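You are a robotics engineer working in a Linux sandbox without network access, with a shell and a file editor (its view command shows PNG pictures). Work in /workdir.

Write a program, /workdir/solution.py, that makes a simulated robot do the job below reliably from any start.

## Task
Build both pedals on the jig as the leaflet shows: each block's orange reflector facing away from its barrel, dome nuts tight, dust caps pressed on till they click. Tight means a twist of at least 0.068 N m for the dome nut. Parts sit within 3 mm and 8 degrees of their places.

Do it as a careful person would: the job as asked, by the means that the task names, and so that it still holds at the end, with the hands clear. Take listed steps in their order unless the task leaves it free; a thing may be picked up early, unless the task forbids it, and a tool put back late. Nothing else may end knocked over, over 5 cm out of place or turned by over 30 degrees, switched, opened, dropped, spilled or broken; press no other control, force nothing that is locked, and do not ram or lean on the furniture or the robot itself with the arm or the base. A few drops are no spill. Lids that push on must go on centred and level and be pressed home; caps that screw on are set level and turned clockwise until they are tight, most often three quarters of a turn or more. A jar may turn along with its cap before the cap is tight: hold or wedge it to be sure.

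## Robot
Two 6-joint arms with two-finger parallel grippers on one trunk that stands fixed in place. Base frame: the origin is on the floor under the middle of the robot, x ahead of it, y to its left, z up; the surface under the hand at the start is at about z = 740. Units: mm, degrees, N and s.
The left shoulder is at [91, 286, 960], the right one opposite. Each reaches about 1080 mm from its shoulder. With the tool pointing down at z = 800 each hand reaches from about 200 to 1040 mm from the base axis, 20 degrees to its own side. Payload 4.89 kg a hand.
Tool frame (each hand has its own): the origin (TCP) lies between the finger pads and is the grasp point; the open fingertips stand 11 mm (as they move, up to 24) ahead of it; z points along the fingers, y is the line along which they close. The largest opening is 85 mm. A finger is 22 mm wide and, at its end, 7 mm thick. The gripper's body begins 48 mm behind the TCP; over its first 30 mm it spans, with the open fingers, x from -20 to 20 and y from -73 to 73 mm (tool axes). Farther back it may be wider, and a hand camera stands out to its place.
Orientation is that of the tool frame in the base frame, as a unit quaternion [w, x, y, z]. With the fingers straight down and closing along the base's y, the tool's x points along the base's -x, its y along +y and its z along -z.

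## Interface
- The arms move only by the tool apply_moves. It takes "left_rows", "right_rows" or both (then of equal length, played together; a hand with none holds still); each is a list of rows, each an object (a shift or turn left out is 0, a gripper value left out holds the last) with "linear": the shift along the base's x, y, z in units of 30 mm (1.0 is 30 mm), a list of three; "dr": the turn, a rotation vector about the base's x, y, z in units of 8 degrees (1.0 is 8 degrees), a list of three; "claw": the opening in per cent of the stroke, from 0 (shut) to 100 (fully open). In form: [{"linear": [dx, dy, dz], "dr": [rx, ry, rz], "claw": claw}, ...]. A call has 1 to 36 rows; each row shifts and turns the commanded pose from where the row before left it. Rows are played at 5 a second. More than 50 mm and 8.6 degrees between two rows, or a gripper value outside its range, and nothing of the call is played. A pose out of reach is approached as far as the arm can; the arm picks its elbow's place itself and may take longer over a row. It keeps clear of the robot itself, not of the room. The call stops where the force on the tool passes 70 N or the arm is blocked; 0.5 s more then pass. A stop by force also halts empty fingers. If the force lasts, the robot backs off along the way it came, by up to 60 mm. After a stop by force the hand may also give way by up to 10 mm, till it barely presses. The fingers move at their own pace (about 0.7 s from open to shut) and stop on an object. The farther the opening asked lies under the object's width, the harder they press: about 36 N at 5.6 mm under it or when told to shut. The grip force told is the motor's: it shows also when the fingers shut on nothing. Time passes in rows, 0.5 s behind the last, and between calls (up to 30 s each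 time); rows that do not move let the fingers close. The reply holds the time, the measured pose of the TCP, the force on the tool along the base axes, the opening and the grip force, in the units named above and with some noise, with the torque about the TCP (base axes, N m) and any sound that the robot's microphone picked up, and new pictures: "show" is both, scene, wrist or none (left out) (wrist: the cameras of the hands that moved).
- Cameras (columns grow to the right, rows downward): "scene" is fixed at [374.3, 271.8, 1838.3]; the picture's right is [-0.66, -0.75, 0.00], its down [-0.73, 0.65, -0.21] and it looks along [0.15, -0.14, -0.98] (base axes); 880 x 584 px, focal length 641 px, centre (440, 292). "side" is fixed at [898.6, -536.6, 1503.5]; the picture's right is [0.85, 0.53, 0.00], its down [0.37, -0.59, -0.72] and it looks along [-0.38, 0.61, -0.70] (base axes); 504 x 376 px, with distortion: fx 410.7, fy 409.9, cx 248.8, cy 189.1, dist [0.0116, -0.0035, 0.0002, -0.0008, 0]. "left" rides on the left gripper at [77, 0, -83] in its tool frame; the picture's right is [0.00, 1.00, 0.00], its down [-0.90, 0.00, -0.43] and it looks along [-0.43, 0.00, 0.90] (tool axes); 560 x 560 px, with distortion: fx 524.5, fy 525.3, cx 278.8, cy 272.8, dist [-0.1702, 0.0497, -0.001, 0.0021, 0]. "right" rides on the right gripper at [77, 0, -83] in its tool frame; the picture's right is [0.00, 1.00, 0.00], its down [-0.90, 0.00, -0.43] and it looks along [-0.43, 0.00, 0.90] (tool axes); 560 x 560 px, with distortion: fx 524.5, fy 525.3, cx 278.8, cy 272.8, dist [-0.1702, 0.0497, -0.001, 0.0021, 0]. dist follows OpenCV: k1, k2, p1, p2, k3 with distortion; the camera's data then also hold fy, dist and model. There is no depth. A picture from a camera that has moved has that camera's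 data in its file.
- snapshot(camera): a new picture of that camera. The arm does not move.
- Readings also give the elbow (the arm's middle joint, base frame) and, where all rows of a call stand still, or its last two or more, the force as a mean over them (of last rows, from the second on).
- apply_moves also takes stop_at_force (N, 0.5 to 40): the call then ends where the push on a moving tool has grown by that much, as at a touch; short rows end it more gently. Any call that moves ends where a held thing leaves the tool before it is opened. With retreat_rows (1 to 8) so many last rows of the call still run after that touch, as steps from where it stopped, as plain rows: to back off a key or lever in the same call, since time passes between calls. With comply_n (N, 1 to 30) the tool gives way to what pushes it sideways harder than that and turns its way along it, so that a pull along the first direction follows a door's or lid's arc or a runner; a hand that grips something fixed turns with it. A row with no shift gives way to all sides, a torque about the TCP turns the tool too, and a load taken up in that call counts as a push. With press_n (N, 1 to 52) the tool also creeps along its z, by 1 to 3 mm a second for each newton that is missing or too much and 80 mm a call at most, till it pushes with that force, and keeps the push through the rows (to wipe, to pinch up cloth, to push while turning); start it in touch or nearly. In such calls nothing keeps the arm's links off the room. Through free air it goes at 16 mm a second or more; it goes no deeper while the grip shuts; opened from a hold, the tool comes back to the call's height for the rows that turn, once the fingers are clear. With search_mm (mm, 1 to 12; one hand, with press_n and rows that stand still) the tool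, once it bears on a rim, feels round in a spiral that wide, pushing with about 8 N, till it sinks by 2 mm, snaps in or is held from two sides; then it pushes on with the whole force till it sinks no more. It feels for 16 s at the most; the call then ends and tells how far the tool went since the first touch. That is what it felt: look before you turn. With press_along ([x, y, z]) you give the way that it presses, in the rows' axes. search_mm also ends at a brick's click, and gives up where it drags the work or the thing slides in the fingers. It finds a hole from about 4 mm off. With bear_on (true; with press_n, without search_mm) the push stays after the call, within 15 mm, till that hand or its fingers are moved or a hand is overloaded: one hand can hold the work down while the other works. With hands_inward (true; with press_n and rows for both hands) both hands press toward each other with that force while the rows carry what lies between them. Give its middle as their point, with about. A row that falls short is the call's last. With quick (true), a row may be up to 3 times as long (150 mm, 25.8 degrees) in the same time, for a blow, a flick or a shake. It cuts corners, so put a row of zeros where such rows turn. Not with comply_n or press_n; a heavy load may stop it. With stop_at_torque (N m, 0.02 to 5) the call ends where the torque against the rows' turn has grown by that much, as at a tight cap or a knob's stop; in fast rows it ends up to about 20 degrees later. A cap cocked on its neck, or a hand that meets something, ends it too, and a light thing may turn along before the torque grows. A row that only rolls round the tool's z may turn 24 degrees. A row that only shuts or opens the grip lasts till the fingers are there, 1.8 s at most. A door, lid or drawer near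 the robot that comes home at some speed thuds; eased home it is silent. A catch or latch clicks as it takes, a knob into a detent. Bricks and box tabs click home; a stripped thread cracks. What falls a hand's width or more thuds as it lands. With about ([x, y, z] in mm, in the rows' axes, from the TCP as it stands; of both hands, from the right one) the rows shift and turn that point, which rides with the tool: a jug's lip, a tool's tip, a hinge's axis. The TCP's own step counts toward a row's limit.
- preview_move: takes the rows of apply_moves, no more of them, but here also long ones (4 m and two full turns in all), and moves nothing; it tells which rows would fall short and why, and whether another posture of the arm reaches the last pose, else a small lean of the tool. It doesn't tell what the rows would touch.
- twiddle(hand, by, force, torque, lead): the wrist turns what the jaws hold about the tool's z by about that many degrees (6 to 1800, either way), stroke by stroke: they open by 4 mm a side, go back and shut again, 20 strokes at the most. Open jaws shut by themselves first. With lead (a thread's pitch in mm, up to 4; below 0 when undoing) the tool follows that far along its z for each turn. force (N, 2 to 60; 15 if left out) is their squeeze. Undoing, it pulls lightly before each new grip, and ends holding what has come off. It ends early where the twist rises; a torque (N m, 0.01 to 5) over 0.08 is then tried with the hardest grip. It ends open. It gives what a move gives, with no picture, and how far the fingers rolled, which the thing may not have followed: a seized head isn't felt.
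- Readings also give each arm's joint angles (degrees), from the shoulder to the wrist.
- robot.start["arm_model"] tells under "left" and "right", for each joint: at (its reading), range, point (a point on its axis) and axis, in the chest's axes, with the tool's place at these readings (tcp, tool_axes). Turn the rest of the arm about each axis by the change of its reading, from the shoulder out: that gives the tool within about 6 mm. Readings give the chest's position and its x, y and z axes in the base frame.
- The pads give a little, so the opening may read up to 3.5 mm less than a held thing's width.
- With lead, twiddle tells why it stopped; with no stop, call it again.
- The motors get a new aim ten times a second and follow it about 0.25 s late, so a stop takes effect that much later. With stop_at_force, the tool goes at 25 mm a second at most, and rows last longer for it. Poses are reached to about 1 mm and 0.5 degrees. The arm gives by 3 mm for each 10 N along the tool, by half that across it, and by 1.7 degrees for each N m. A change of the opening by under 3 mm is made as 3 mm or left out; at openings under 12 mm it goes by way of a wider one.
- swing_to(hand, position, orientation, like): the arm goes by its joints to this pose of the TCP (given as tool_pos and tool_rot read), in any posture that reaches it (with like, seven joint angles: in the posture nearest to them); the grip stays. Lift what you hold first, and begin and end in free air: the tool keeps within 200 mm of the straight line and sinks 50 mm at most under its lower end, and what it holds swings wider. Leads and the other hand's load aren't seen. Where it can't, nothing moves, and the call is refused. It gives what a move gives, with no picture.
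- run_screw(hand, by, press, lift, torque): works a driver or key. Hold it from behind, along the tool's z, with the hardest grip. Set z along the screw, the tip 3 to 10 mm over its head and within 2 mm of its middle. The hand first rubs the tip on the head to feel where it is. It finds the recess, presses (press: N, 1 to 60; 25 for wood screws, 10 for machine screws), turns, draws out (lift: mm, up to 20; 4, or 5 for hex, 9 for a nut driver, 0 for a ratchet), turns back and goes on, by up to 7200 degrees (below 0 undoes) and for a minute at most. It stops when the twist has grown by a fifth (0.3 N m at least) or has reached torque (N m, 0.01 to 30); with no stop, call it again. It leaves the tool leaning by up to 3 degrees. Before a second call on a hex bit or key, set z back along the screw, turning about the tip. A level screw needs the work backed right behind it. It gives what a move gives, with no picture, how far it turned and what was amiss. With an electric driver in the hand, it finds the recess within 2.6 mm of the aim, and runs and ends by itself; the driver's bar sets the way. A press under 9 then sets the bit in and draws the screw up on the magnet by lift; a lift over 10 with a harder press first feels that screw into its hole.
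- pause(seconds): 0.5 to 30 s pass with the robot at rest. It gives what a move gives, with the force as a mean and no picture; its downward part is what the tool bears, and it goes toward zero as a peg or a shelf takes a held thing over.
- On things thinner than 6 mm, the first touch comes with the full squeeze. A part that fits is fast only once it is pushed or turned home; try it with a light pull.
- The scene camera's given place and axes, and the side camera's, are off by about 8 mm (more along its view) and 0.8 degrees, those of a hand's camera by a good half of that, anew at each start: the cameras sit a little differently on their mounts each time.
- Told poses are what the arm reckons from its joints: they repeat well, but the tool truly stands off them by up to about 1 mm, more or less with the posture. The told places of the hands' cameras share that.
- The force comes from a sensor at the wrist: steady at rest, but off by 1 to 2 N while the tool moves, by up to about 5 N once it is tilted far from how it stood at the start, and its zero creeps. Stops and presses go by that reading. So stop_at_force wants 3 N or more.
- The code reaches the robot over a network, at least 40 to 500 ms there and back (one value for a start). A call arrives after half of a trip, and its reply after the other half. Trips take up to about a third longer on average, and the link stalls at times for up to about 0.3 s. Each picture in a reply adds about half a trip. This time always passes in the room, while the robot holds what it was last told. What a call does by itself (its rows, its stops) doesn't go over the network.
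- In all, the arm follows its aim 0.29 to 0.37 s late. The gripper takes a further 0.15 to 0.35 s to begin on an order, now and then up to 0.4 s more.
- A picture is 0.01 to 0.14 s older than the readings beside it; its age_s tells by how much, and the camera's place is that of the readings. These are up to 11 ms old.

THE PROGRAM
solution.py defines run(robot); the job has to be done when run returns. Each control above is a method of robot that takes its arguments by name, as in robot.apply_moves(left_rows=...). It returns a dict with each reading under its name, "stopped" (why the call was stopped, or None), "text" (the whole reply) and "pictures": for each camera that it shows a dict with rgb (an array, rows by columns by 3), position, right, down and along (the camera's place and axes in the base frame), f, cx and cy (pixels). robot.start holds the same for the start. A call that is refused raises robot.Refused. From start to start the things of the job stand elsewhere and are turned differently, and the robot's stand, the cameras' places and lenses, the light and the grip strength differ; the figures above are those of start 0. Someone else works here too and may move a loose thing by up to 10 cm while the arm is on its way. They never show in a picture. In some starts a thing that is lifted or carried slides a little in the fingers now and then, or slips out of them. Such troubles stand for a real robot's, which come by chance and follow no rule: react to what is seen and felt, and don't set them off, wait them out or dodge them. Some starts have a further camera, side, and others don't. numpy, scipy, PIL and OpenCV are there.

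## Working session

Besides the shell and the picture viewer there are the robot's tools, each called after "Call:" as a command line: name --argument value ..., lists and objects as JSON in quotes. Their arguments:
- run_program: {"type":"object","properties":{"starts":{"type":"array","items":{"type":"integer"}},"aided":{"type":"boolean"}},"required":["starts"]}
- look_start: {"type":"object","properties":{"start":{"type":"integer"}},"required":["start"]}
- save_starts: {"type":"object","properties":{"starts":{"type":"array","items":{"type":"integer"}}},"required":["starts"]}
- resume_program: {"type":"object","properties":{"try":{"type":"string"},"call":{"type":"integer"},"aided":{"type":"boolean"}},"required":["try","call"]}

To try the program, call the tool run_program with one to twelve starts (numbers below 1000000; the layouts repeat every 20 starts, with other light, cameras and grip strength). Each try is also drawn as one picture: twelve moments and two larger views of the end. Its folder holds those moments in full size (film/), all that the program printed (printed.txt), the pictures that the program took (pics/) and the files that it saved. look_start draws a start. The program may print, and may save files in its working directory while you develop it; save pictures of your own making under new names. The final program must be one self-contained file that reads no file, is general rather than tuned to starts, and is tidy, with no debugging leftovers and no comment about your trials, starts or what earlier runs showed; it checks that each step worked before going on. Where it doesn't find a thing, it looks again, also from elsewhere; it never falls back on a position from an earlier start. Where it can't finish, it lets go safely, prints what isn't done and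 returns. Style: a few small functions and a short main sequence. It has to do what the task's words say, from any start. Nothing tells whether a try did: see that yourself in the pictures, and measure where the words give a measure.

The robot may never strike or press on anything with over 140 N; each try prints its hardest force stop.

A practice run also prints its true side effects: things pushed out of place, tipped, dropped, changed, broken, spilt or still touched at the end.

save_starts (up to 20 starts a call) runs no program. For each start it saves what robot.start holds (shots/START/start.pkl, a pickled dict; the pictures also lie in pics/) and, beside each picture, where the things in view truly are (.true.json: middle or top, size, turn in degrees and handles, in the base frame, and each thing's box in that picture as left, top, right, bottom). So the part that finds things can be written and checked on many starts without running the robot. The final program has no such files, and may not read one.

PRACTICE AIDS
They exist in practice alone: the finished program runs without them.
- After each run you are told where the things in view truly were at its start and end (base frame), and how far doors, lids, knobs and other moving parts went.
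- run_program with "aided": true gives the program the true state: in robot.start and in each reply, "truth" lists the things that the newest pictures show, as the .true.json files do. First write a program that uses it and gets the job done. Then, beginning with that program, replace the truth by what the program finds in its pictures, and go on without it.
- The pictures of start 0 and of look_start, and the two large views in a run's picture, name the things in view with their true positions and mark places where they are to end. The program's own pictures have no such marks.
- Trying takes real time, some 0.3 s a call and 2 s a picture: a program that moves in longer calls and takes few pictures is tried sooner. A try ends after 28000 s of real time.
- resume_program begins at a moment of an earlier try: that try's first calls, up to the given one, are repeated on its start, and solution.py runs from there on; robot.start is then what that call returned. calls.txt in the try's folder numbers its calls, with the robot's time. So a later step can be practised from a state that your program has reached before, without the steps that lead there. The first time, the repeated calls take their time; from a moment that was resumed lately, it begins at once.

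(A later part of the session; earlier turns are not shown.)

Call:
run_program --starts '[22,23,25,26,27,28,29,31,33,36,37,39]' --aided true

```text
start 22: the program ran to its end; ended at 703 s after 326 calls; force stops 0; side effects: none; picture: runs/011_start22/film.png
truly, at the start (base frame, mm): ball bearing middle [656.0, 114.0, 764.0], turned -90.0 degrees; inner plate with tie rods middle [861.0, 274.0, 806.0], turned -90.0 degrees; pedal barrel middle [872.0, 447.0, 790.0], turned 143.0 degrees; outer plate middle [701.0, 269.0, 764.0], turned -90.0 degrees; rubber block middle [870.0, 181.0, 790.0], turned -166.0 degrees; rubber block middle [781.0, 309.0, 790.0], turned 90.0 degrees; ball bearing middle [656.0, -26.0, 764.0], turned -90.0 degrees; inner plate with tie rods middle [861.0, -186.0, 806.0], turned -90.0 degrees; pedal barrel middle [727.0, -228.0, 790.0], turned 174.0 degrees; outer plate middle [701.0, -181.0, 764.0], turned -90.0 degrees; rubber block middle [852.0, -67.0, 790.0], turned -146.0 degrees; rubber block middle [781.0, -221.0, 790.0], turned -90.0 degrees; dome nut middle [631.0, 244.0, 768.0], turned -90.0 degrees; dome nut middle [631.0, 304.0, 768.0], turned -90.0 degrees; dust cap middle [816.0, 445.0, 763.0], turned -37.0 degrees; dome nut middle [631.0, -156.0, 768.0], turned -90.0 degrees
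truly, at the end (base frame, mm): ball bearing middle [781.0, 119.0, 797.0], turned -99.0 degrees; inner plate with tie rods middle [781.0, 119.0, 845.0], turned -90.0 degrees; pedal barrel middle [781.0, 119.0, 841.0], turned 82.0 degrees; outer plate middle [781.0, 119.0, 879.0], turned -90.0 degrees; rubber block middle [781.0, 150.0, 841.0], turned 89.0 degrees; rubber block middle [781.0, -62.0, 841.0], turned -91.0 degrees; ball bearing middle [781.0, -31.0, 797.0], turned -80.0 degrees; inner plate with tie rods middle [781.0, -31.0, 845.0], turned -90.0 degrees; pedal barrel middle [781.0, -30.0, 841.0], turned -154.0 degrees; outer plate middle [781.0, -31.0, 879.0], turned -89.0 degrees; rubber block middle [781.0, 88.0, 841.0], turned -89.0 degrees; rubber block middle [781.0, -1.0, 841.0], turned 91.0 degrees; dome nut middle [631.0, 244.0, 768.0], turned -90.0 degrees; dome nut middle [631.0, 304.0, 768.0], turned -90.0 degrees; dust cap middle [816.0, 445.0, 763.0], turned -37.0 degrees; dome nut middle [631.0, -156.0, 768.0], turned -90.0 degrees
TROUBLE stopped in row 12 (right hand): the held thing left the tool; the commanded pose is now the measured o

start 23: the program ran to its end; ended at 688 s after 290 calls; force stops 0; side effects: none; picture: runs/011_start23/film.png
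truly, at the start (base frame, mm): ball bearing middle [556.0, 114.0, 764.0], turned -90.0 degrees; inner plate with tie rods middle [761.0, 274.0, 806.0], turned -90.0 degrees; pedal barrel middle [601.0, 415.0, 790.0], turned -110.0 degrees; outer plate middle [601.0, 269.0, 764.0], turned -90.0 degrees; rubber block middle [681.0, 244.0, 790.0], turned -180.0 degrees; rubber block middle [850.0, 409.0, 752.0], turned -101.0 degrees; ball bearing middle [556.0, -26.0, 764.0], turned -90.0 degrees; inner plate with tie rods middle [761.0, -186.0, 806.0], turned -90.0 degrees; pedal barrel middle [657.0, -358.0, 790.0], turned 161.0 degrees; outer plate middle [601.0, -181.0, 764.0], turned -90.0 degrees; rubber block middle [751.0, -57.0, 790.0], turned -134.0 degrees; rubber block middle [776.0, -398.0, 776.0], turned -167.0 degrees; dome nut middle [531.0, 244.0, 768.0], turned -90.0 degrees; dome nut middle [531.0, 304.0, 768.0], turned -90.0 degrees; dust cap middle [795.0, 315.0, 763.0], turned 113.0 degrees; dome nut middle [531.0, -156.0, 768.0], turned -90.0 degrees
truly, at the end (base frame, mm): ball bearing middle [681.0, 119.0, 797.0], turned -98.0 degrees; inner plate with tie rods middle [681.0, 119.0, 845.0], turned -89.0 degrees; pedal barrel middle [681.0, 119.0, 841.0], turned -88.0 degrees; outer plate middle [601.0, 269.0, 764.0], turned -90.0 degrees; rubber block middle [680.0, 150.0, 841.0], turned 89.0 degrees; rubber block middle [850.0, 409.0, 752.0], turned -101.0 degrees; ball bearing middle [681.0, -30.0, 797.0], turned -98.0 degrees; inner plate with tie rods middle [681.0, -31.0, 845.0], turned -91.0 degrees; pedal barrel middle [681.0, -31.0, 841.0], turned -142.0 degrees; outer plate middle [601.0, -181.0, 764.0], turned -90.0 degrees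; rubber block middle [681.0, 89.0, 841.0], turned -89.0 degrees; rubber block middle [682.0, 0.0, 841.0], turned 89.0 degrees; dome nut middle [531.0, 244.0, 768.0], turned -90.0 degrees; dome nut middle [531.0, 304.0, 768.0], turned -90.0 degrees; dust cap middle [795.0, 315.0, 763.0], turned 113.0 degrees; dome nut middle [531.0, -156.0, 768.0], turned -90.0 degrees
TROUBLE stopped in row 4 (left hand): the held thing left the tool; the commanded pose is now the measured one
TROUBLE stopped in row 8 (left hand): the held thing left the tool; the commanded pose is now the measured one
TROUBLE the barrel had to be put down on the way
TROUBLE the block cannot be got at
TROUBLE the block cannot be got at
TROUBLE the block cannot be got at
TROUBLE the block cannot be got at
Not done: gave up

start 25: the program ran to its end; ended at 764 s after 319 calls; force stops 0; side effects: none; picture: runs/011_start25/film.png
truly, at the start (base frame, mm): ball bearing middle [606.0, 164.0, 764.0], turned -90.0 degrees; inner plate with tie rods middle [811.0, 324.0, 806.0], turned -90.0 degrees; pedal barrel middle [881.0, 465.0, 776.0], turned -121.0 degrees; outer plate middle [651.0, 319.0, 764.0], turned -90.0 degrees; rubber block middle [794.0, 259.0, 790.0], turned -118.0 degrees; rubber block middle [803.0, 498.0, 790.0], turned 117.0 degrees; ball bearing middle [606.0, 24.0, 764.0], turned -90.0 degrees; inner plate with tie rods middle [811.0, -136.0, 806.0], turned -90.0 degrees; pedal barrel middle [657.0, -196.0, 790.0], turned -26.0 degrees; outer plate middle [651.0, -131.0, 764.0], turned -90.0 degrees; rubber block middle [731.0, -106.0, 790.0], turned -180.0 degrees; rubber block middle [756.0, -218.0, 790.0], turned -59.0 degrees; dome nut middle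 [581.0, 294.0, 768.0], turned -90.0 degrees; dome nut middle [581.0, 354.0, 768.0], turned -90.0 degrees; dust cap middle [665.0, 444.0, 763.0], turned 29.0 degrees; dome nut middle [581.0, -106.0, 768.0], turned -90.0 degrees
truly, at the end (base frame, mm): ball bearing middle [731.0, 169.0, 798.0], turned -103.0 degrees; inner plate with tie rods middle [731.0, 169.0, 845.0], turned -87.0 degrees; pedal barrel middle [731.0, 169.0, 841.0], turned 176.0 degrees; outer plate middle [731.0, 169.0, 880.0], turned 92.0 degrees; rubber block middle [729.0, 200.0, 843.0], turned 140.0 degrees; rubber block middle [730.0, -12.0, 841.0], turned -90.0 degrees; ball bearing middle [731.0, 19.0, 797.0], turned -100.0 degrees; inner plate with tie rods middle [731.0, 19.0, 845.0], turned -92.0 degrees; pedal barrel middle [731.0, 19.0, 841.0], turned 2.0 degrees; outer plate middle [731.0, 20.0, 879.0], turned -91.0 degrees; rubber block middle [732.0, 138.0, 841.0], turned -88.0 degrees; rubber block middle [732.0, 50.0, 841.0], turned 88.0 degrees; dome nut middle [581.0, 294.0, 768.0], turned -90.0 degrees; dome nut middle [581.0, 354.0, 768.0], turned -90.0 degrees; dust cap middle [665.0, 444.0, 763.0], turned 29.0 degrees; dome nut middle [581.0, -106.0, 768.0], turned -90.0 degrees
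TROUBLE the outer plate does not come up

start 26: the program ran to its end; ended at 728 s after 319 calls; force stops 0; side effects: none; picture: runs/011_start26/film.png
truly, at the start (base frame, mm): ball bearing middle [656.0, 114.0, 764.0], turned -90.0 degrees; inner plate with tie rods middle [861.0, 274.0, 806.0], turned -90.0 degrees; pedal barrel middle [862.0, 444.0, 790.0], turned 113.0 degrees; outer plate middle [701.0, 269.0, 764.0], turned -90.0 degrees; rubber block middle [781.0, 244.0, 790.0], turned 180.0 degrees; rubber block middle [786.0, 502.0, 752.0], turned 175.0 degrees; ball bearing middle [656.0, -26.0, 764.0], turned -90.0 degrees; inner plate with tie rods middle [861.0, -186.0, 806.0], turned -90.0 degrees; pedal barrel middle [839.0, -392.0, 776.0], turned 31.0 degrees; outer plate middle [701.0, -181.0, 764.0], turned -90.0 degrees; rubber block middle [856.0, 126.0, 790.0], turned -173.0 degrees; rubber block middle [729.0, -382.0, 776.0], turned -71.0 degrees; dome nut middle [631.0, 244.0, 768.0], turned -90.0 degrees; dome nut middle [631.0, 304.0, 768.0], turned -90.0 degrees; dust cap middle [787.0, 362.0, 763.0], turned 159.0 degrees; dome nut middle [631.0, -156.0, 768.0], turned -90.0 degrees
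truly, at the end (base frame, mm): ball bearing middle [781.0, 119.0, 797.0], turned -99.0 degrees; inner plate with tie rods middle [781.0, 119.0, 845.0], turned -90.0 degrees; pedal barrel middle [781.0, 119.0, 841.0], turned 52.0 degrees; outer plate middle [781.0, 120.0, 879.0], turned 91.0 degrees; rubber block middle [781.0, 88.0, 841.0], turned -91.0 degrees; rubber block middle [782.0, -62.0, 841.0], turned -88.0 degrees; ball bearing middle [781.0, -31.0, 797.0], turned -79.0 degrees; inner plate with tie rods middle [781.0, -31.0, 845.0], turned -89.0 degrees; pedal barrel middle [781.0, -30.0, 841.0], turned 92.0 degrees; outer plate middle [781.0, -31.0, 879.0], turned -88.0 degrees; rubber block middle [781.0, 151.0, 841.0], turned 88.0 degrees; rubber block middle [781.0, -1.0, 841.0], turned 91.0 degrees; dome nut middle [631.0, 244.0, 768.0], turned -90.0 degrees; dome nut middle [631.0, 304.0, 768.0], turned -90.0 degrees; dust cap middle [787.0, 362.0, 763.0], turned 159.0 degrees; dome nut middle [631.0, -156.0, 768.0], turned -90.0 degrees
TROUBLE the block had to be put down on the way

start 27: the program ran to its end; ended at 489 s after 237 calls; force stops 0; side effects: none; picture: runs/011_start27/film.png
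truly, at the start (base frame, mm): ball bearing middle [506.0, 214.0, 764.0], turned -90.0 degrees; inner plate with tie rods middle [711.0, 374.0, 806.0], turned -90.0 degrees; pedal barrel middle [575.0, 508.0, 790.0], turned -83.0 degrees; outer plate middle [551.0, 369.0, 764.0], turned -90.0 degrees; rubber block middle [631.0, 344.0, 790.0], turned 180.0 degrees; rubber block middle [755.0, 409.0, 790.0], turned 21.0 degrees; ball bearing middle [506.0, 74.0, 764.0], turned -90.0 degrees; inner plate with tie rods middle [711.0, -86.0, 806.0], turned -90.0 degrees; pedal barrel middle [642.0, -233.0, 790.0], turned -57.0 degrees; outer plate middle [551.0, -81.0, 764.0], turned -90.0 degrees; rubber block middle [631.0, -56.0, 790.0], turned 180.0 degrees; rubber block middle [660.0, -182.0, 790.0], turned 16.0 degrees; dome nut middle [481.0, 344.0, 768.0], turned -90.0 degrees; dome nut middle [481.0, 404.0, 768.0], turned -90.0 degrees; dust cap middle [689.0, 544.0, 763.0], turned -101.0 degrees; dome nut middle [481.0, -56.0, 768.0], turned -90.0 degrees
truly, at the end (base frame, mm): ball bearing middle [631.0, 219.0, 797.0], turned -100.0 degrees; inner plate with tie rods middle [711.0, 374.0, 806.0], turned -90.0 degrees; pedal barrel middle [575.0, 508.0, 790.0], turned -83.0 degrees; outer plate middle [551.0, 369.0, 764.0], turned -90.0 degrees; rubber block middle [631.0, 344.0, 790.0], turned -180.0 degrees; rubber block middle [755.0, 409.0, 790.0], turned 21.0 degrees; ball bearing middle [631.0, 69.0, 797.0], turned -93.0 degrees; inner plate with tie rods middle [711.0, -86.0, 806.0], turned -90.0 degrees; pedal barrel middle [642.0, -233.0, 790.0], turned -57.0 degrees; outer plate middle [551.0, -81.0, 764.0], turned -90.0 degrees; rubber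 block middle [631.0, -56.0, 790.0], turned -180.0 degrees; rubber block middle [660.0, -182.0, 790.0], turned 16.0 degrees; dome nut middle [481.0, 344.0, 768.0], turned -90.0 degrees; dome nut middle [481.0, 404.0, 768.0], turned -90.0 degrees; dust cap middle [689.0, 544.0, 763.0], turned -101.0 degrees; dome nut middle [481.0, -56.0, 768.0], turned -90.0 degrees
TROUBLE the bearing has slipped out of the fingers
TROUBLE no bearing is in sight
TROUBLE no bearing is in sight
TROUBLE no bearing is in sight
Not done: gave up

start 28: the program ran to its end; ended at 502 s after 233 calls; force stops 0; side effects: none; picture: runs/011_start28/film.png
truly, at the start (base frame, mm): ball bearing middle [656.0, 114.0, 764.0], turned -90.0 degrees; inner plate with tie rods middle [861.0, 274.0, 806.0], turned -90.0 degrees; pedal barrel middle [873.0, 440.0, 790.0], turned 94.0 degrees; outer plate middle [701.0, 269.0, 764.0], turned -90.0 degrees; rubber block middle [781.0, 244.0, 790.0], turned -180.0 degrees; rubber block middle [778.0, 439.0, 790.0], turned 22.0 degrees; ball bearing middle [656.0, -26.0, 764.0], turned -90.0 degrees; inner plate with tie rods middle [861.0, -186.0, 806.0], turned -90.0 degrees; pedal barrel middle [829.0, -265.0, 790.0], turned 37.0 degrees; outer plate middle [701.0, -181.0, 764.0], turned -90.0 degrees; rubber block middle [864.0, 40.0, 790.0], turned -21.0 degrees; rubber block middle [797.0, -391.0, 776.0], turned -141.0 degrees; dome nut middle [631.0, 244.0, 768.0], turned -90.0 degrees; dome nut middle [631.0, 304.0, 768.0], turned -90.0 degrees; dust cap middle [926.0, 419.0, 749.0], turned -55.0 degrees; dome nut middle [631.0, -156.0, 768.0], turned -90.0 degrees
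truly, at the end (base frame, mm): ball bearing middle [781.0, 119.0, 797.0], turned -100.0 degrees; inner plate with tie rods middle [781.0, 120.0, 845.0], turned -90.0 degrees; pedal barrel middle [781.0, 120.0, 841.0], turned 32.0 degrees; outer plate middle [701.0, 269.0, 764.0], turned -90.0 degrees; rubber block middle [781.0, 151.0, 841.0], turned 90.0 degrees; rubber block middle [778.0, 439.0, 790.0], turned 22.0 degrees; ball bearing middle [781.0, -31.0, 797.0], turned -82.0 degrees; inner plate with tie rods middle [781.0, -31.0, 845.0], turned -90.0 degrees; pedal barrel middle [781.0, -31.0, 841.0], turned 66.0 degrees; outer plate middle [701.0, -181.0, 764.0], turned -90.0 degrees; rubber block middle [864.0, 40.0, 790.0], turned -21.0 degrees; rubber block middle [797.0, -391.0, 776.0], turned -141.0 degrees; dome nut middle [631.0, 244.0, 768.0], turned -90.0 degrees; dome nut middle [631.0, 304.0, 768.0], turned -90.0 degrees; dust cap middle [926.0, 419.0, 749.0], turned -55.0 degrees; dome nut middle [631.0, -156.0, 768.0], turned -90.0 degrees
TROUBLE the block's reflector does not show
TROUBLE the block's reflector does not show
TROUBLE the block's reflector does not show
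TROUBLE the block's reflector does not show
Not done: gave up

start 29: the program ran to its end; ended at 731 s after 305 calls; force stops 0; side effects: none; picture: runs/011_start29/film.png
truly, at the start (base frame, mm): ball bearing middle [606.0, 164.0, 764.0], turned -90.0 degrees; inner plate with tie rods middle [811.0, 324.0, 806.0], turned -90.0 degrees; pedal barrel middle [839.0, 491.0, 790.0], turned -91.0 degrees; outer plate middle [651.0, 319.0, 764.0], turned -90.0 degrees; rubber block middle [805.0, 111.0, 790.0], turned -9.0 degrees; rubber block middle [879.0, 353.0, 776.0], turned -125.0 degrees; ball bearing middle [606.0, 24.0, 764.0], turned -90.0 degrees; inner plate with tie rods middle [811.0, -136.0, 806.0], turned -90.0 degrees; pedal barrel middle [743.0, -239.0, 790.0], turned -132.0 degrees; outer plate middle [651.0, -131.0, 764.0], turned -90.0 degrees; rubber block middle [803.0, -31.0, 790.0], turned -76.0 degrees; rubber block middle [688.0, -227.0, 790.0], turned -104.0 degrees; dome nut middle [581.0, 294.0, 768.0], turned -90.0 degrees; dome nut middle [581.0, 354.0, 768.0], turned -90.0 degrees; dust cap middle [876.0, 403.0, 749.0], turned 34.0 degrees; dome nut middle [581.0, -106.0, 768.0], turned -90.0 degrees
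truly, at the end (base frame, mm): ball bearing middle [731.0, 169.0, 797.0], turned -98.0 degrees; inner plate with tie rods middle [731.0, 169.0, 845.0], turned -90.0 degrees; pedal barrel middle [731.0, 169.0, 841.0], turned -152.0 degrees; outer plate middle [731.0, 169.0, 879.0], turned 89.0 degrees; rubber block middle [731.0, 200.0, 841.0], turned 87.0 degrees; rubber block middle [731.0, -11.0, 841.0], turned -91.0 degrees; ball bearing middle [731.0, 20.0, 797.0], turned -97.0 degrees; inner plate with tie rods middle [731.0, 19.0, 845.0], turned -89.0 degrees; pedal barrel middle [731.0, 20.0, 841.0], turned -102.0 degrees; outer plate middle [731.0, 19.0, 879.0], turned -88.0 degrees; rubber block middle [731.0, 138.0, 841.0], turned -90.0 degrees; rubber block middle [730.0, 50.0, 841.0], turned 92.0 degrees; dome nut middle [581.0, 294.0, 768.0], turned -90.0 degrees; dome nut middle [581.0, 354.0, 768.0], turned -90.0 degrees; dust cap middle [876.0, 403.0, 749.0], turned 34.0 degrees; dome nut middle [581.0, -106.0, 768.0], turned -90.0 degrees

start 31: the program ran to its end; ended at 665 s after 321 calls; force stops 0; side effects: none; picture: runs/011_start31/film.png
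truly, at the start (base frame, mm): ball bearing middle [556.0, 64.0, 764.0], turned -90.0 degrees; inner plate with tie rods middle [761.0, 224.0, 806.0], turned -90.0 degrees; pedal barrel middle [829.0, 307.0, 776.0], turned 72.0 degrees; outer plate middle [601.0, 219.0, 764.0], turned -90.0 degrees; rubber block middle [744.0, 149.0, 790.0], turned -115.0 degrees; rubber block middle [837.0, 431.0, 752.0], turned 136.0 degrees; ball bearing middle [556.0, -76.0, 764.0], turned -90.0 degrees; inner plate with tie rods middle [761.0, -236.0, 806.0], turned -90.0 degrees; pedal barrel middle [732.0, -392.0, 790.0], turned -69.0 degrees; outer plate middle [601.0, -231.0, 764.0], turned -90.0 degrees; rubber block middle [681.0, -206.0, 790.0], turned -180.0 degrees; rubber block middle [611.0, -360.0, 790.0], turned -61.0 degrees; dome nut middle [531.0, 194.0, 768.0], turned -90.0 degrees; dome nut middle [531.0, 254.0, 768.0], turned -90.0 degrees; dust cap middle [677.0, 360.0, 763.0], turned -136.0 degrees; dome nut middle [531.0, -206.0, 768.0], turned -90.0 degrees
truly, at the end (base frame, mm): inner plate with tie rods middle [681.0, 69.0, 845.0], turned -91.0 degrees; pedal barrel middle [681.0, 69.0, 841.0], turned 11.0 degrees; outer plate middle [681.0, 69.0, 879.0], turned -92.0 degrees; rubber block middle [682.0, 100.0, 841.0], turned 89.0 degrees; rubber block middle [681.0, -112.0, 841.0], turned -90.0 degrees; inner plate with tie rods middle [680.0, -80.0, 845.0], turned -88.0 degrees; pedal barrel middle [681.0, -80.0, 841.0], turned -8.0 degrees; outer plate middle [681.0, -81.0, 879.0], turned -88.0 degrees; rubber block middle [680.0, 39.0, 841.0], turned -91.0 degrees; rubber block middle [680.0, -49.0, 841.0], turned 92.0 degrees; dome nut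 middle [531.0, 194.0, 768.0], turned -90.0 degrees; dome nut middle [531.0, 254.0, 768.0], turned -90.0 degrees; dust cap middle [677.0, 360.0, 763.0], turned -136.0 degrees; dome nut middle [531.0, -206.0, 768.0], turned -90.0 degrees; dome nut middle [531.0, -266.0, 768.0], turned -90.0 degrees; dust cap middle [687.0, -432.0, 749.0], turned -170.0 degrees
TROUBLE the block had to be put down on the way

start 33: the program ran to its end; ended at 655 s after 303 calls; force stops 0; side effects: none; picture: runs/011_start33/film.png
truly, at the start (base frame, mm): ball bearing middle [506.0, 114.0, 764.0], turned -90.0 degrees; inner plate with tie rods middle [711.0, 274.0, 806.0], turned -90.0 degrees; pedal barrel middle [656.0, 431.0, 790.0], turned 95.0 degrees; outer plate middle [551.0, 269.0, 764.0], turned -90.0 degrees; rubber block middle [694.0, 194.0, 790.0], turned -91.0 degrees; rubber block middle [599.0, 450.0, 790.0], turned -11.0 degrees; ball bearing middle [506.0, -26.0, 764.0], turned -90.0 degrees; inner plate with tie rods middle [711.0, -186.0, 806.0], turned -90.0 degrees; pedal barrel middle [674.0, -328.0, 790.0], turned -176.0 degrees; outer plate middle [551.0, -181.0, 764.0], turned -90.0 degrees; rubber block middle [631.0, -156.0, 790.0], turned -180.0 degrees; rubber block middle [603.0, -266.0, 790.0], turned 92.0 degrees; dome nut middle [481.0, 244.0, 768.0], turned -90.0 degrees; dome nut middle [481.0, 304.0, 768.0], turned -90.0 degrees; dust cap middle [541.0, 399.0, 763.0], turned 155.0 degrees; dome nut middle [481.0, -156.0, 768.0], turned -90.0 degrees
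truly, at the end (base frame, mm): ball bearing middle [631.0, 120.0, 797.0], turned -100.0 degrees; inner plate with tie rods middle [631.0, 119.0, 845.0], turned -90.0 degrees; pedal barrel middle [632.0, 119.0, 841.0], turned 34.0 degrees; outer plate middle [631.0, 119.0, 879.0], turned -91.0 degrees; rubber block middle [631.0, 150.0, 841.0], turned 89.0 degrees; rubber block middle [632.0, -62.0, 841.0], turned -89.0 degrees; ball bearing middle [631.0, -30.0, 797.0], turned -99.0 degrees; inner plate with tie rods middle [631.0, -31.0, 845.0], turned -88.0 degrees; pedal barrel middle [631.0, -30.0, 841.0], turned -117.0 degrees; outer plate middle [631.0, -31.0, 879.0], turned -88.0 degrees; rubber block middle [631.0, 87.0, 841.0], turned -90.0 degrees; rubber block middle [629.0, 1.0, 841.0], turned 129.0 degrees; dome nut middle [481.0, 244.0, 768.0], turned -90.0 degrees; dome nut middle [481.0, 304.0, 768.0], turned -90.0 degrees; dust cap middle [541.0, 399.0, 763.0], turned 155.0 degrees; dome nut middle [481.0, -156.0, 768.0], turned -90.0 degrees

start 36: the program ran to its end; ended at 741 s after 316 calls; force stops 0; side effects: none; picture: runs/011_start36/film.png
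truly, at the start (base frame, mm): ball bearing middle [656.0, 264.0, 764.0], turned -90.0 degrees; inner plate with tie rods middle [861.0, 424.0, 806.0], turned -90.0 degrees; pedal barrel middle [891.0, 478.0, 790.0], turned 157.0 degrees; outer plate middle [701.0, 419.0, 764.0], turned -90.0 degrees; rubber block middle [864.0, 132.0, 790.0], turned -100.0 degrees; rubber block middle [755.0, 595.0, 790.0], turned -154.0 degrees; ball bearing middle [656.0, 124.0, 764.0], turned -90.0 degrees; inner plate with tie rods middle [861.0, -36.0, 806.0], turned -90.0 degrees; pedal barrel middle [798.0, -67.0, 790.0], turned 104.0 degrees; outer plate middle [701.0, -31.0, 764.0], turned -90.0 degrees; rubber block middle [869.0, 249.0, 790.0], turned 96.0 degrees; rubber block middle [805.0, -119.0, 790.0], turned -147.0 degrees; dome nut middle [631.0, 394.0, 768.0], turned -90.0 degrees; dome nut middle [631.0, 454.0, 768.0], turned -90.0 degrees; dust cap middle [830.0, 534.0, 763.0], turned -16.0 degrees; dome nut middle [631.0, -6.0, 768.0], turned -90.0 degrees
truly, at the end (base frame, mm): ball bearing middle [781.0, 269.0, 797.0], turned -90.0 degrees; inner plate with tie rods middle [780.0, 269.0, 845.0], turned -91.0 degrees; pedal barrel middle [781.0, 270.0, 841.0], turned 96.0 degrees; outer plate middle [781.0, 270.0, 879.0], turned 88.0 degrees; rubber block middle [779.0, 239.0, 841.0], turned -90.0 degrees; rubber block middle [781.0, 88.0, 841.0], turned -89.0 degrees; ball bearing middle [781.0, 119.0, 797.0], turned -100.0 degrees; inner plate with tie rods middle [781.0, 119.0, 845.0], turned -90.0 degrees; pedal barrel middle [781.0, 120.0, 841.0], turned -139.0 degrees; outer plate middle [781.0, 119.0, 879.0], turned 90.0 degrees; rubber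 block middle [781.0, 301.0, 841.0], turned 90.0 degrees; rubber block middle [781.0, 150.0, 841.0], turned 91.0 degrees; dome nut middle [631.0, 394.0, 768.0], turned -90.0 degrees; dome nut middle [631.0, 454.0, 768.0], turned -90.0 degrees; dust cap middle [830.0, 534.0, 763.0], turned -16.0 degrees; dome nut middle [631.0, -6.0, 768.0], turned -90.0 degrees
TROUBLE stopped in row 1 (right hand): the held thing left the tool; the commanded pose is now the measured on

start 37: the program ran to its end; ended at 767 s after 323 calls; force stops 0; side effects: none; picture: runs/011_start37/film.png
truly, at the start (base frame, mm): ball bearing middle [606.0, 164.0, 764.0], turned -90.0 degrees; inner plate with tie rods middle [811.0, 324.0, 806.0], turned -90.0 degrees; pedal barrel middle [704.0, 421.0, 790.0], turned 12.0 degrees; outer plate middle [651.0, 319.0, 764.0], turned -90.0 degrees; rubber block middle [731.0, 294.0, 790.0], turned -180.0 degrees; rubber block middle [759.0, 420.0, 790.0], turned 28.0 degrees; ball bearing middle [606.0, 24.0, 764.0], turned -90.0 degrees; inner plate with tie rods middle [811.0, -136.0, 806.0], turned -90.0 degrees; pedal barrel middle [702.0, -260.0, 790.0], turned -76.0 degrees; outer plate middle [651.0, -131.0, 764.0], turned -90.0 degrees; rubber block middle [791.0, 80.0, 790.0], turned -14.0 degrees; rubber block middle [741.0, -209.0, 790.0], turned -88.0 degrees; dome nut middle [581.0, 294.0, 768.0], turned -90.0 degrees; dome nut middle [581.0, 354.0, 768.0], turned -90.0 degrees; dust cap middle [1043.0, 491.0, 749.0], turned -94.0 degrees; dome nut middle [581.0, -106.0, 768.0], turned -90.0 degrees
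truly, at the end (base frame, mm): ball bearing middle [731.0, 169.0, 797.0], turned -99.0 degrees; inner plate with tie rods middle [731.0, 169.0, 845.0], turned -90.0 degrees; pedal barrel middle [731.0, 169.0, 841.0], turned -47.0 degrees; outer plate middle [731.0, 169.0, 879.0], turned 89.0 degrees; rubber block middle [731.0, 200.0, 841.0], turned 91.0 degrees; rubber block middle [730.0, -11.0, 841.0], turned -90.0 degrees; ball bearing middle [731.0, 20.0, 797.0], turned -99.0 degrees; inner plate with tie rods middle [731.0, 19.0, 845.0], turned -91.0 degrees; pedal barrel middle [731.0, 20.0, 841.0], turned -41.0 degrees; outer plate middle [731.0, 19.0, 879.0], turned -91.0 degrees; rubber block middle [732.0, 138.0, 841.0], turned -92.0 degrees; rubber block middle [731.0, 50.0, 841.0], turned 89.0 degrees; dome nut middle [581.0, 294.0, 768.0], turned -90.0 degrees; dome nut middle [581.0, 354.0, 768.0], turned -90.0 degrees; dust cap middle [1043.0, 491.0, 749.0], turned -94.0 degrees; dome nut middle [581.0, -106.0, 768.0], turned -90.0 degrees
TROUBLE the inner plate does not come up

start 39: the program ran to its end; ended at 567 s after 285 calls; force stops 0; side effects: pedal block0 is still touched; picture: runs/011_start39/film.png
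truly, at the start (base frame, mm): ball bearing middle [656.0, 264.0, 764.0], turned -90.0 degrees; inner plate with tie rods middle [861.0, 424.0, 806.0], turned -90.0 degrees; pedal barrel middle [877.0, 228.0, 790.0], turned 53.0 degrees; outer plate middle [701.0, 419.0, 764.0], turned -90.0 degrees; rubber block middle [781.0, 394.0, 790.0], turned 180.0 degrees; rubber block middle [769.0, 594.0, 790.0], turned -46.0 degrees; ball bearing middle [656.0, 124.0, 764.0], turned -90.0 degrees; inner plate with tie rods middle [861.0, -36.0, 806.0], turned -90.0 degrees; pedal barrel middle [730.0, -192.0, 790.0], turned 89.0 degrees; outer plate middle [701.0, -31.0, 764.0], turned -90.0 degrees; rubber block middle [846.0, 57.0, 790.0], turned 177.0 degrees; rubber block middle [776.0, -243.0, 776.0], turned -88.0 degrees; dome nut middle [631.0, 394.0, 768.0], turned -90.0 degrees; dome nut middle [631.0, 454.0, 768.0], turned -90.0 degrees; dust cap middle [765.0, 475.0, 763.0], turned 151.0 degrees; dome nut middle [631.0, -6.0, 768.0], turned -90.0 degrees
truly, at the end (base frame, mm): ball bearing middle [781.0, 269.0, 797.0], turned -96.0 degrees; inner plate with tie rods middle [781.0, 269.0, 845.0], turned -88.0 degrees; pedal barrel middle [781.0, 269.0, 841.0], turned 22.0 degrees; outer plate middle [701.0, 419.0, 764.0], turned -90.0 degrees; rubber block middle [329.0, 519.0, 1013.0], turned -180.0 degrees; rubber block middle [769.0, 594.0, 790.0], turned -46.0 degrees; ball bearing middle [781.0, 118.0, 797.0], turned -101.0 degrees; inner plate with tie rods middle [781.0, 118.0, 845.0], turned -90.0 degrees; pedal barrel middle [780.0, 118.0, 841.0], turned 174.0 degrees; outer plate middle [701.0, -31.0, 764.0], turned -90.0 degrees; rubber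 block middle [846.0, 57.0, 790.0], turned 177.0 degrees; rubber block middle [776.0, -243.0, 776.0], turned -88.0 degrees; dome nut middle [631.0, 394.0, 768.0], turned -90.0 degrees; dome nut middle [631.0, 454.0, 768.0], turned -90.0 degrees; dust cap middle [765.0, 475.0, 763.0], turned 150.0 degrees; dome nut middle [631.0, -6.0, 768.0], turned -90.0 degrees
TROUBLE the barrel does not come up
TROUBLE the block does not go on
Not done: the block does not go on
```

```bash
cd /workdir && ls && wc -l src/*.py dev/*.py && cat src/a_geometry.py src/b_parts.py
```

```text
dev
pics
runs
shots
solution.py
src
start0
  180 src/a_geometry.py
   76 src/b_parts.py
  253 src/c_vision.py
  170 src/d_arm.py
  155 src/e_bench.py
  282 src/f_hands.py
   41 dev/base.py
   31 dev/collect.py
   31 dev/fit1.py
   30 dev/fit2.py
   41 dev/fit3.py
   28 dev/fit4.py
   43 dev/lib.py
   10 dev/log.py
   14 dev/mont.py
   38 dev/rec.py
   35 dev/replay.py
    8 dev/t1.py
   15 dev/t10.py
   17 dev/t11.py
    9 dev/t12.py
   21 dev/t13.py
   20 dev/t14.py
   36 dev/t2.py
   27 dev/t3.py
    9 dev/t4.py
   33 dev/t5.py
   10 dev/t6.py
   19 dev/t7.py
   25 dev/t8.py
   14 dev/t9.py
  104 dev/vis.py
 1825 total
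"""Builds two pedals on the jig, step by step as the leaflet shows.

Every part is found by matching the edges of its model to the hand cameras' pictures. A part is
measured again in the fingers, lowered on to its spindle or rod by feel, and checked by eye.
Lengths are in mm and angles in degrees; a pose is a 4 x 4 matrix, in the base frame unless said.
"""
from dataclasses import dataclass, field
from functools import lru_cache
from itertools import islice, product

import cv2
import numpy as np
from numpy.linalg import inv, norm
from scipy.optimize import least_squares
from scipy.spatial import ConvexHull
from scipy.spatial.transform import Rotation


class Trouble(Exception):
    """A step did not work; it is tried again after a fresh look."""


# ---------------------------------------------------------------- poses

def frame(x=0.0, y=0.0, z=0.0, yaw=0.0, pitch=0.0, roll=0.0):
    pose = np.eye(4)
    pose[:3, 3] = x, y, z
    if yaw or pitch or roll:
        pose[:3, :3] = Rotation.from_euler("ZYX", [yaw, pitch, roll], degrees=True).as_matrix()
    return pose


def unpack(pose):
    """The six numbers that frame() would make this pose from."""
    r = pose[:3, :3]
    angles = np.arctan2([r[1, 0], -r[2, 0], r[2, 1]], [r[0, 0], np.hypot(r[0, 0], r[1, 0]), r[2, 2]])
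    return np.r_[pose[:3, 3], np.degrees(angles)]


def put(pose, points):
    return np.asarray(points) @ pose[:3, :3].T + pose[:3, 3]


def raised(pose, by):
    return frame(z=by) @ pose


def grid(xs, ys=(0.0,), zs=(0.0,)):
    return np.array(list(product(xs, ys, zs)), float)


def span(half, step):
    return np.arange(-half, half + step / 2, step)


def wrap(angle, period=360.0):
    return (angle + period / 2) % period - period / 2


DOWN = np.diag([-1.0, 1.0, -1.0, 1.0])  # the tool pointing down, its camera toward the robot
UP = np.array([0.0, 0.0, 1.0])


# ---------------------------------------------------------------- models

def ring(radius, z, x=0.0, y=0.0, n=24):
    a = np.arange(n) * 2 * np.pi / n
    return np.c_[x + radius * np.cos(a), y + radius * np.sin(a), np.full(n, float(z))]


def lathe(profile, x=0.0, y=0.0, n=24):
    """Corners of a round solid with this profile of (radius, height)."""
    return np.vstack([ring(radius, z, x, y, n) for radius, z in profile])


def slab(size_x, size_y, bottom, top, x=0.0, y=0.0, fillet=0.0):
    """Corners of a box, its upright edges rounded."""
    cores = grid([x - size_x / 2 + fillet, x + size_x / 2 - fillet],
                 [y - size_y / 2 + fillet, y + size_y / 2 - fillet], [bottom, top])
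    return np.vstack([core + ring(fillet, 0, n=16 if fillet else 1) for core in cores])


class Shape:
    """Convex solids, and loops (corners, facing) drawn on them, sampled along their edges."""

    def __init__(self, solids, loops=(), step=3.0):
        self.corners = np.vstack(solids)
        self.centre = (self.corners.min(0) + self.corners.max(0)) / 2
        self.solids, edges = [], []
        for corners in solids:
            hull = ConvexHull(corners)
            self.solids.append((np.unique(hull.equations.round(5), axis=0), hull.min_bound, hull.max_bound))
            normals = hull.equations[:, :3]
            for i, k in product(range(len(normals)), range(3)):
                j, ends = hull.neighbors[i, k], corners[hull.simplices[i, [k - 1, k - 2]]]
                if i < j and normals[i] @ normals[j] < 0.9999:
                    edges.append((*ends, normals[i], normals[j], normals[i] @ normals[j] < 0.55))
        for corners, facing in loops:
            edges += [(a, b, facing, facing, True) for a, b in zip(corners, np.roll(corners, 1, 0))]
        rows = []
        for a, b, *faces, sharp in edges:
            n = int(np.ceil(norm(b - a) / step))
            rows += [np.r_[a + (b - a) * (i + 0.5) / n, (b - a) / n, *faces, sharp] for i in range(n)]
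        self.points, self.strokes, self.face_a, self.face_b, sharp = np.hsplit(np.array(rows), [3, 6, 9, 12])
        self.sharp = sharp[:, 0] > 0

    def hides(self, eye, points):
        """Which of the points this shape hides from the eye."""
        hidden = np.zeros(len(points), bool)
        low, high = np.minimum(points.min(0), eye), np.maximum(points.max(0), eye)
        for planes, solid_low, solid_high in self.solids:
            if (solid_low < high).all() and (solid_high > low).all() and (planes[:, :3] @ eye > -planes[:, 3]).any():
                a, b = (p @ planes[:, :3].T + planes[:, 3] + 0.2 for p in (points, eye))
                t = a / np.where(a == b, 1e-9, a - b)
                hidden |= np.where(a > b, t, 0).max(1).clip(0) < np.where(a <= b, t, 1).min(1).clip(None, 1)
        return hidden

    def outline(self, eye):
        """Indices of the edge points that show as edges from the eye."""
        a, b = (((eye - self.points) * face).sum(1) > 0 for face in (self.face_a, self.face_b))
        shown = np.flatnonzero((a ^ b) | (a & b & self.sharp))
        return shown[~self.hides(eye, self.points[shown])]

    def distance(self, points, far):
        """How near the points come to the shape (below 0: inside), up to far."""
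        for planes, low, high in self.solids:
            near = points[((points > low - far) & (points < high + far)).all(1)]
            if len(near):
                far = min(far, (near @ planes[:, :3].T + planes[:, 3]).max(1).min())
        return far


@dataclass(eq=False)
class Thing:
    shape: Shape
    pose: np.ndarray
    kind: "Kind" = None

    @property
    def centre(self):
        return put(self.pose, self.shape.centre)

    def moved(self, motion):
        return Thing(self.shape, motion @ self.pose, self.kind)


def clearance(thing, others, far=20.0):
    """The least distance between a thing and any of the others, up to far."""
    for other in others:
        relative = inv(other.pose) @ thing.pose
        corners = put(relative, thing.shape.corners)
        if ((corners.min(0) < other.shape.corners.max(0) + far).all()
                and (corners.max(0) > other.shape.corners.min(0) - far).all()):
            far = other.shape.distance(np.vstack([corners, put(relative, thing.shape.points)]), far)
            far = thing.shape.distance(put(inv(relative), other.shape.points), far)
    return far


def fingertip(gap):
    """How far the fingertips stand ahead of the TCP at this opening."""
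    return np.sqrt(57.15 ** 2 - (gap / 2 - 6) ** 2) - 33.15


@lru_cache(None)
def gripper(gap):
    """The hand and wrist in the tool frame, at this opening."""
    tip, half = fingertip(gap), gap / 2
    solids = [slab(40, 84, -104, -48), lathe([(39, -190), (39, -103)], n=8), lathe([(62, -300), (62, -190)], n=8),
              slab(26, 34, -120, -83, -46), slab(34, 32, -118, -85, 84)]
    for side in (-1, 1):
        pad = np.vstack([slab(22, 7, tip - 38, tip - 3, 0, half + 3.5), slab(16, 7, tip - 3, tip, 0, half + 3.5)])
        links = np.vstack([slab(30, 30, tip - 50, tip - 38, 0, half + 17), slab(38, 64, -90, -70, 0, 42)])
        solids += [s * [1, side, 1] for s in (pad, slab(15, 6, tip - 38, tip - 6, 0, half + 10), links)]
    return Shape(solids, step=6)


def hand_at(tool, gap):
    return Thing(gripper(round(gap)), tool)




# ---------------------------------------------------------------- the kit

TABLE_HEIGHT, BOARD_THICKNESS = 740.0, 14.0
BOARD_SIZE, BOARD_MIDDLE = np.array([326.0, 810.0]), np.array([-37.0, 0.0])
JIG_TOP, SPINDLE_Y, SPINDLE_TOP = 32.0, 75.0, 141.0
ROD_Y, ROD_TOP = 31.0, 134.5
SPINDLE = [(5.5, 36), (5.5, SPINDLE_TOP - 4), (2.8, SPINDLE_TOP)]
JIG = Thing(Shape([slab(60.4, 250, 27, JIG_TOP)]
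                  + [lathe(p, 0, y) for y in (-SPINDLE_Y, SPINDLE_Y) for p in (SPINDLE, [(9, 30), (9, 39.5)])]
                  + [slab(7, 10.5, 30, 52.5, x, y) for x in (-17.7, 17.7) for y in (-102.8, 102.8)], step=4), frame())
PLINTH = Thing(Shape([slab(89.5, 259, 0, 29)], step=6), frame())
RESTS = Thing(Shape([solid * [1, side, 1] for side in (-1, 1) for solid in (
    *(slab(50, 8, 0, 8, x, y) for x, y in ((-80, 208), (-80, 242), (80, 205), (80, 255))),
    *(slab(9.5, 39, 0, 8, x, 78) for x in (-51.3, 51.3)), slab(39, 7, 0, 8, 0, 137),
    *(lathe([(r, 0), (r, h)], x, y, 8) for r, h, x, y in (
        (9, 7, -125, 70), (4.5, 16, -125, 70), (4.5, 8, -150, 200), (4.5, 8, -150, 260),
        (2.5, 15, 0, 200), (2.5, 15, 0, 265), (5, 22, 80, 340))))], step=4), frame())
GROUND = Thing(Shape([slab(*BOARD_SIZE, -40, 0, *BOARD_MIDDLE), slab(3000, 3000, -60, -BOARD_THICKNESS)], step=200), frame())
LEAFLET = Thing(Shape([np.vstack([slab(150, 421, -15, -14, 220), slab(4, 421, 243, 244, 290)])], step=8), frame())
SUPPORTS = (JIG_TOP, (0, 0), (70, 255)), (0.0, BOARD_MIDDLE, BOARD_SIZE), (-BOARD_THICKNESS, (30, 0), (760, 1300))


def support(x, y, margin=0.0):
    """The height of the jig, the board or the table at this spot."""
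    return next((level for level, middle, size in SUPPORTS
                 if (abs(np.subtract((x, y), middle)) < np.divide(size, 2) + margin).all()), -BOARD_THICKNESS)


@dataclass(eq=False)
class Kind:
    """A kind of part. Its frame lies in the middle of its underside; the jaws close along its y."""
    name: str
    shape: Shape
    paint: str  # its colour, see View.paint
    width: float  # between the jaws
    grip: float  # height of the fingertips on it
    period: float  # the turn after which it is gripped the same; 0 for a round part
    seat: float  # height of its underside in the finished pedal
    offsets: tuple = (0,)  # its places along the pedal, from the spindle; those off the middle are on a rod
    early: float = 0.0  # how far above its seat the hand lets go of it
    rests: tuple = ()  # where it waits on the left half of the board, as (x, y, z, yaw)
    lying: tuple = ()  # its other stable attitudes, as (pitch, roll)
    plain: float = 0.5  # the least match at which it counts as seen


ROD = [(3, 2), (3, 86), (1.6, 87.5)]
BARREL_END = [(11, 0), (11, 11), (8, 21)]
DOME = [(4.8, 5)] + [(4.8 * np.cos(a), 8.2 + 4.8 * np.sin(a)) for a in np.radians([0, 22, 44, 66, 85])]
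REFLECTOR = grid([12.5], span(4, 4), np.linspace(14, 58, 8))


def holes(height, *circles):
    """The rims of upright holes (radius, x) through a part."""
    return [(ring(radius, z, x), UP if z else -UP) for z in (0, height) for radius, x in circles]


BEARING = Kind("bearing", Shape([lathe([(11.8, 0), (11.8, 7)], n=32)], holes(7, (5.9, 0))),
               "brass", 24, 0.0, 0, 39.5, early=38, rests=((-125, 70, 7, 0),))
INNER = Kind("inner plate", Shape([slab(26, 88, 0, 4, fillet=7)] + [lathe(ROD, 0, y, 12) for y in (-ROD_Y, ROD_Y)],
                                  holes(4, (6.1, 0))),
             "steel", 68, 71.0, 180, 47.0, rests=((80, 230, 8, 0),), lying=((97, 0),))
BARREL = Kind("barrel", Shape([lathe(BARREL_END), lathe([(9, 5), (9, 67)]), lathe([(r, 72 - z) for r, z in BARREL_END])],
                              holes(72, (6, 0))),
              "steel", 22, 55.0, 0, 51.0, lying=((90, 0),))
BLOCK = Kind("block", Shape([slab(24, 24.5, 0, 72, fillet=1.5)], holes(72, (3.5, 0))),
             "black", 24.5, 52.0, 90, 51.0, (ROD_Y, -ROD_Y), lying=((90, 0),))
OUTER = Kind("outer plate", Shape([slab(88, 26, 0, 4, fillet=7)], holes(4, (6.1, 0), (3.5, ROD_Y), (3.5, -ROD_Y))),
             "steel", 26, -1.5, 180, 123.0, rests=((-80, 225, 8, 90),))
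NUT = Kind("dome nut", Shape([lathe([(5.77, 0), (5.77, 7)], n=6), lathe(DOME)], step=1.5),
           "steel", 10, 1.3, 60, 127.0, (ROD_Y, -ROD_Y), early=5, rests=((-150, 200, 8, 0), (-150, 260, 8, 0)),
           lying=((90, 90),), plain=0.25)
CAP = Kind("dust cap", Shape([lathe([(10.4, 0), (10.4, 13.7), (7.8, 17)], n=32)]),
           "blue", 21, 5.0, 0, 127.5, early=2, lying=((90, 0), (180, 0)))
STEPS = (BEARING, INNER, BARREL, BLOCK, OUTER, NUT, CAP)
```

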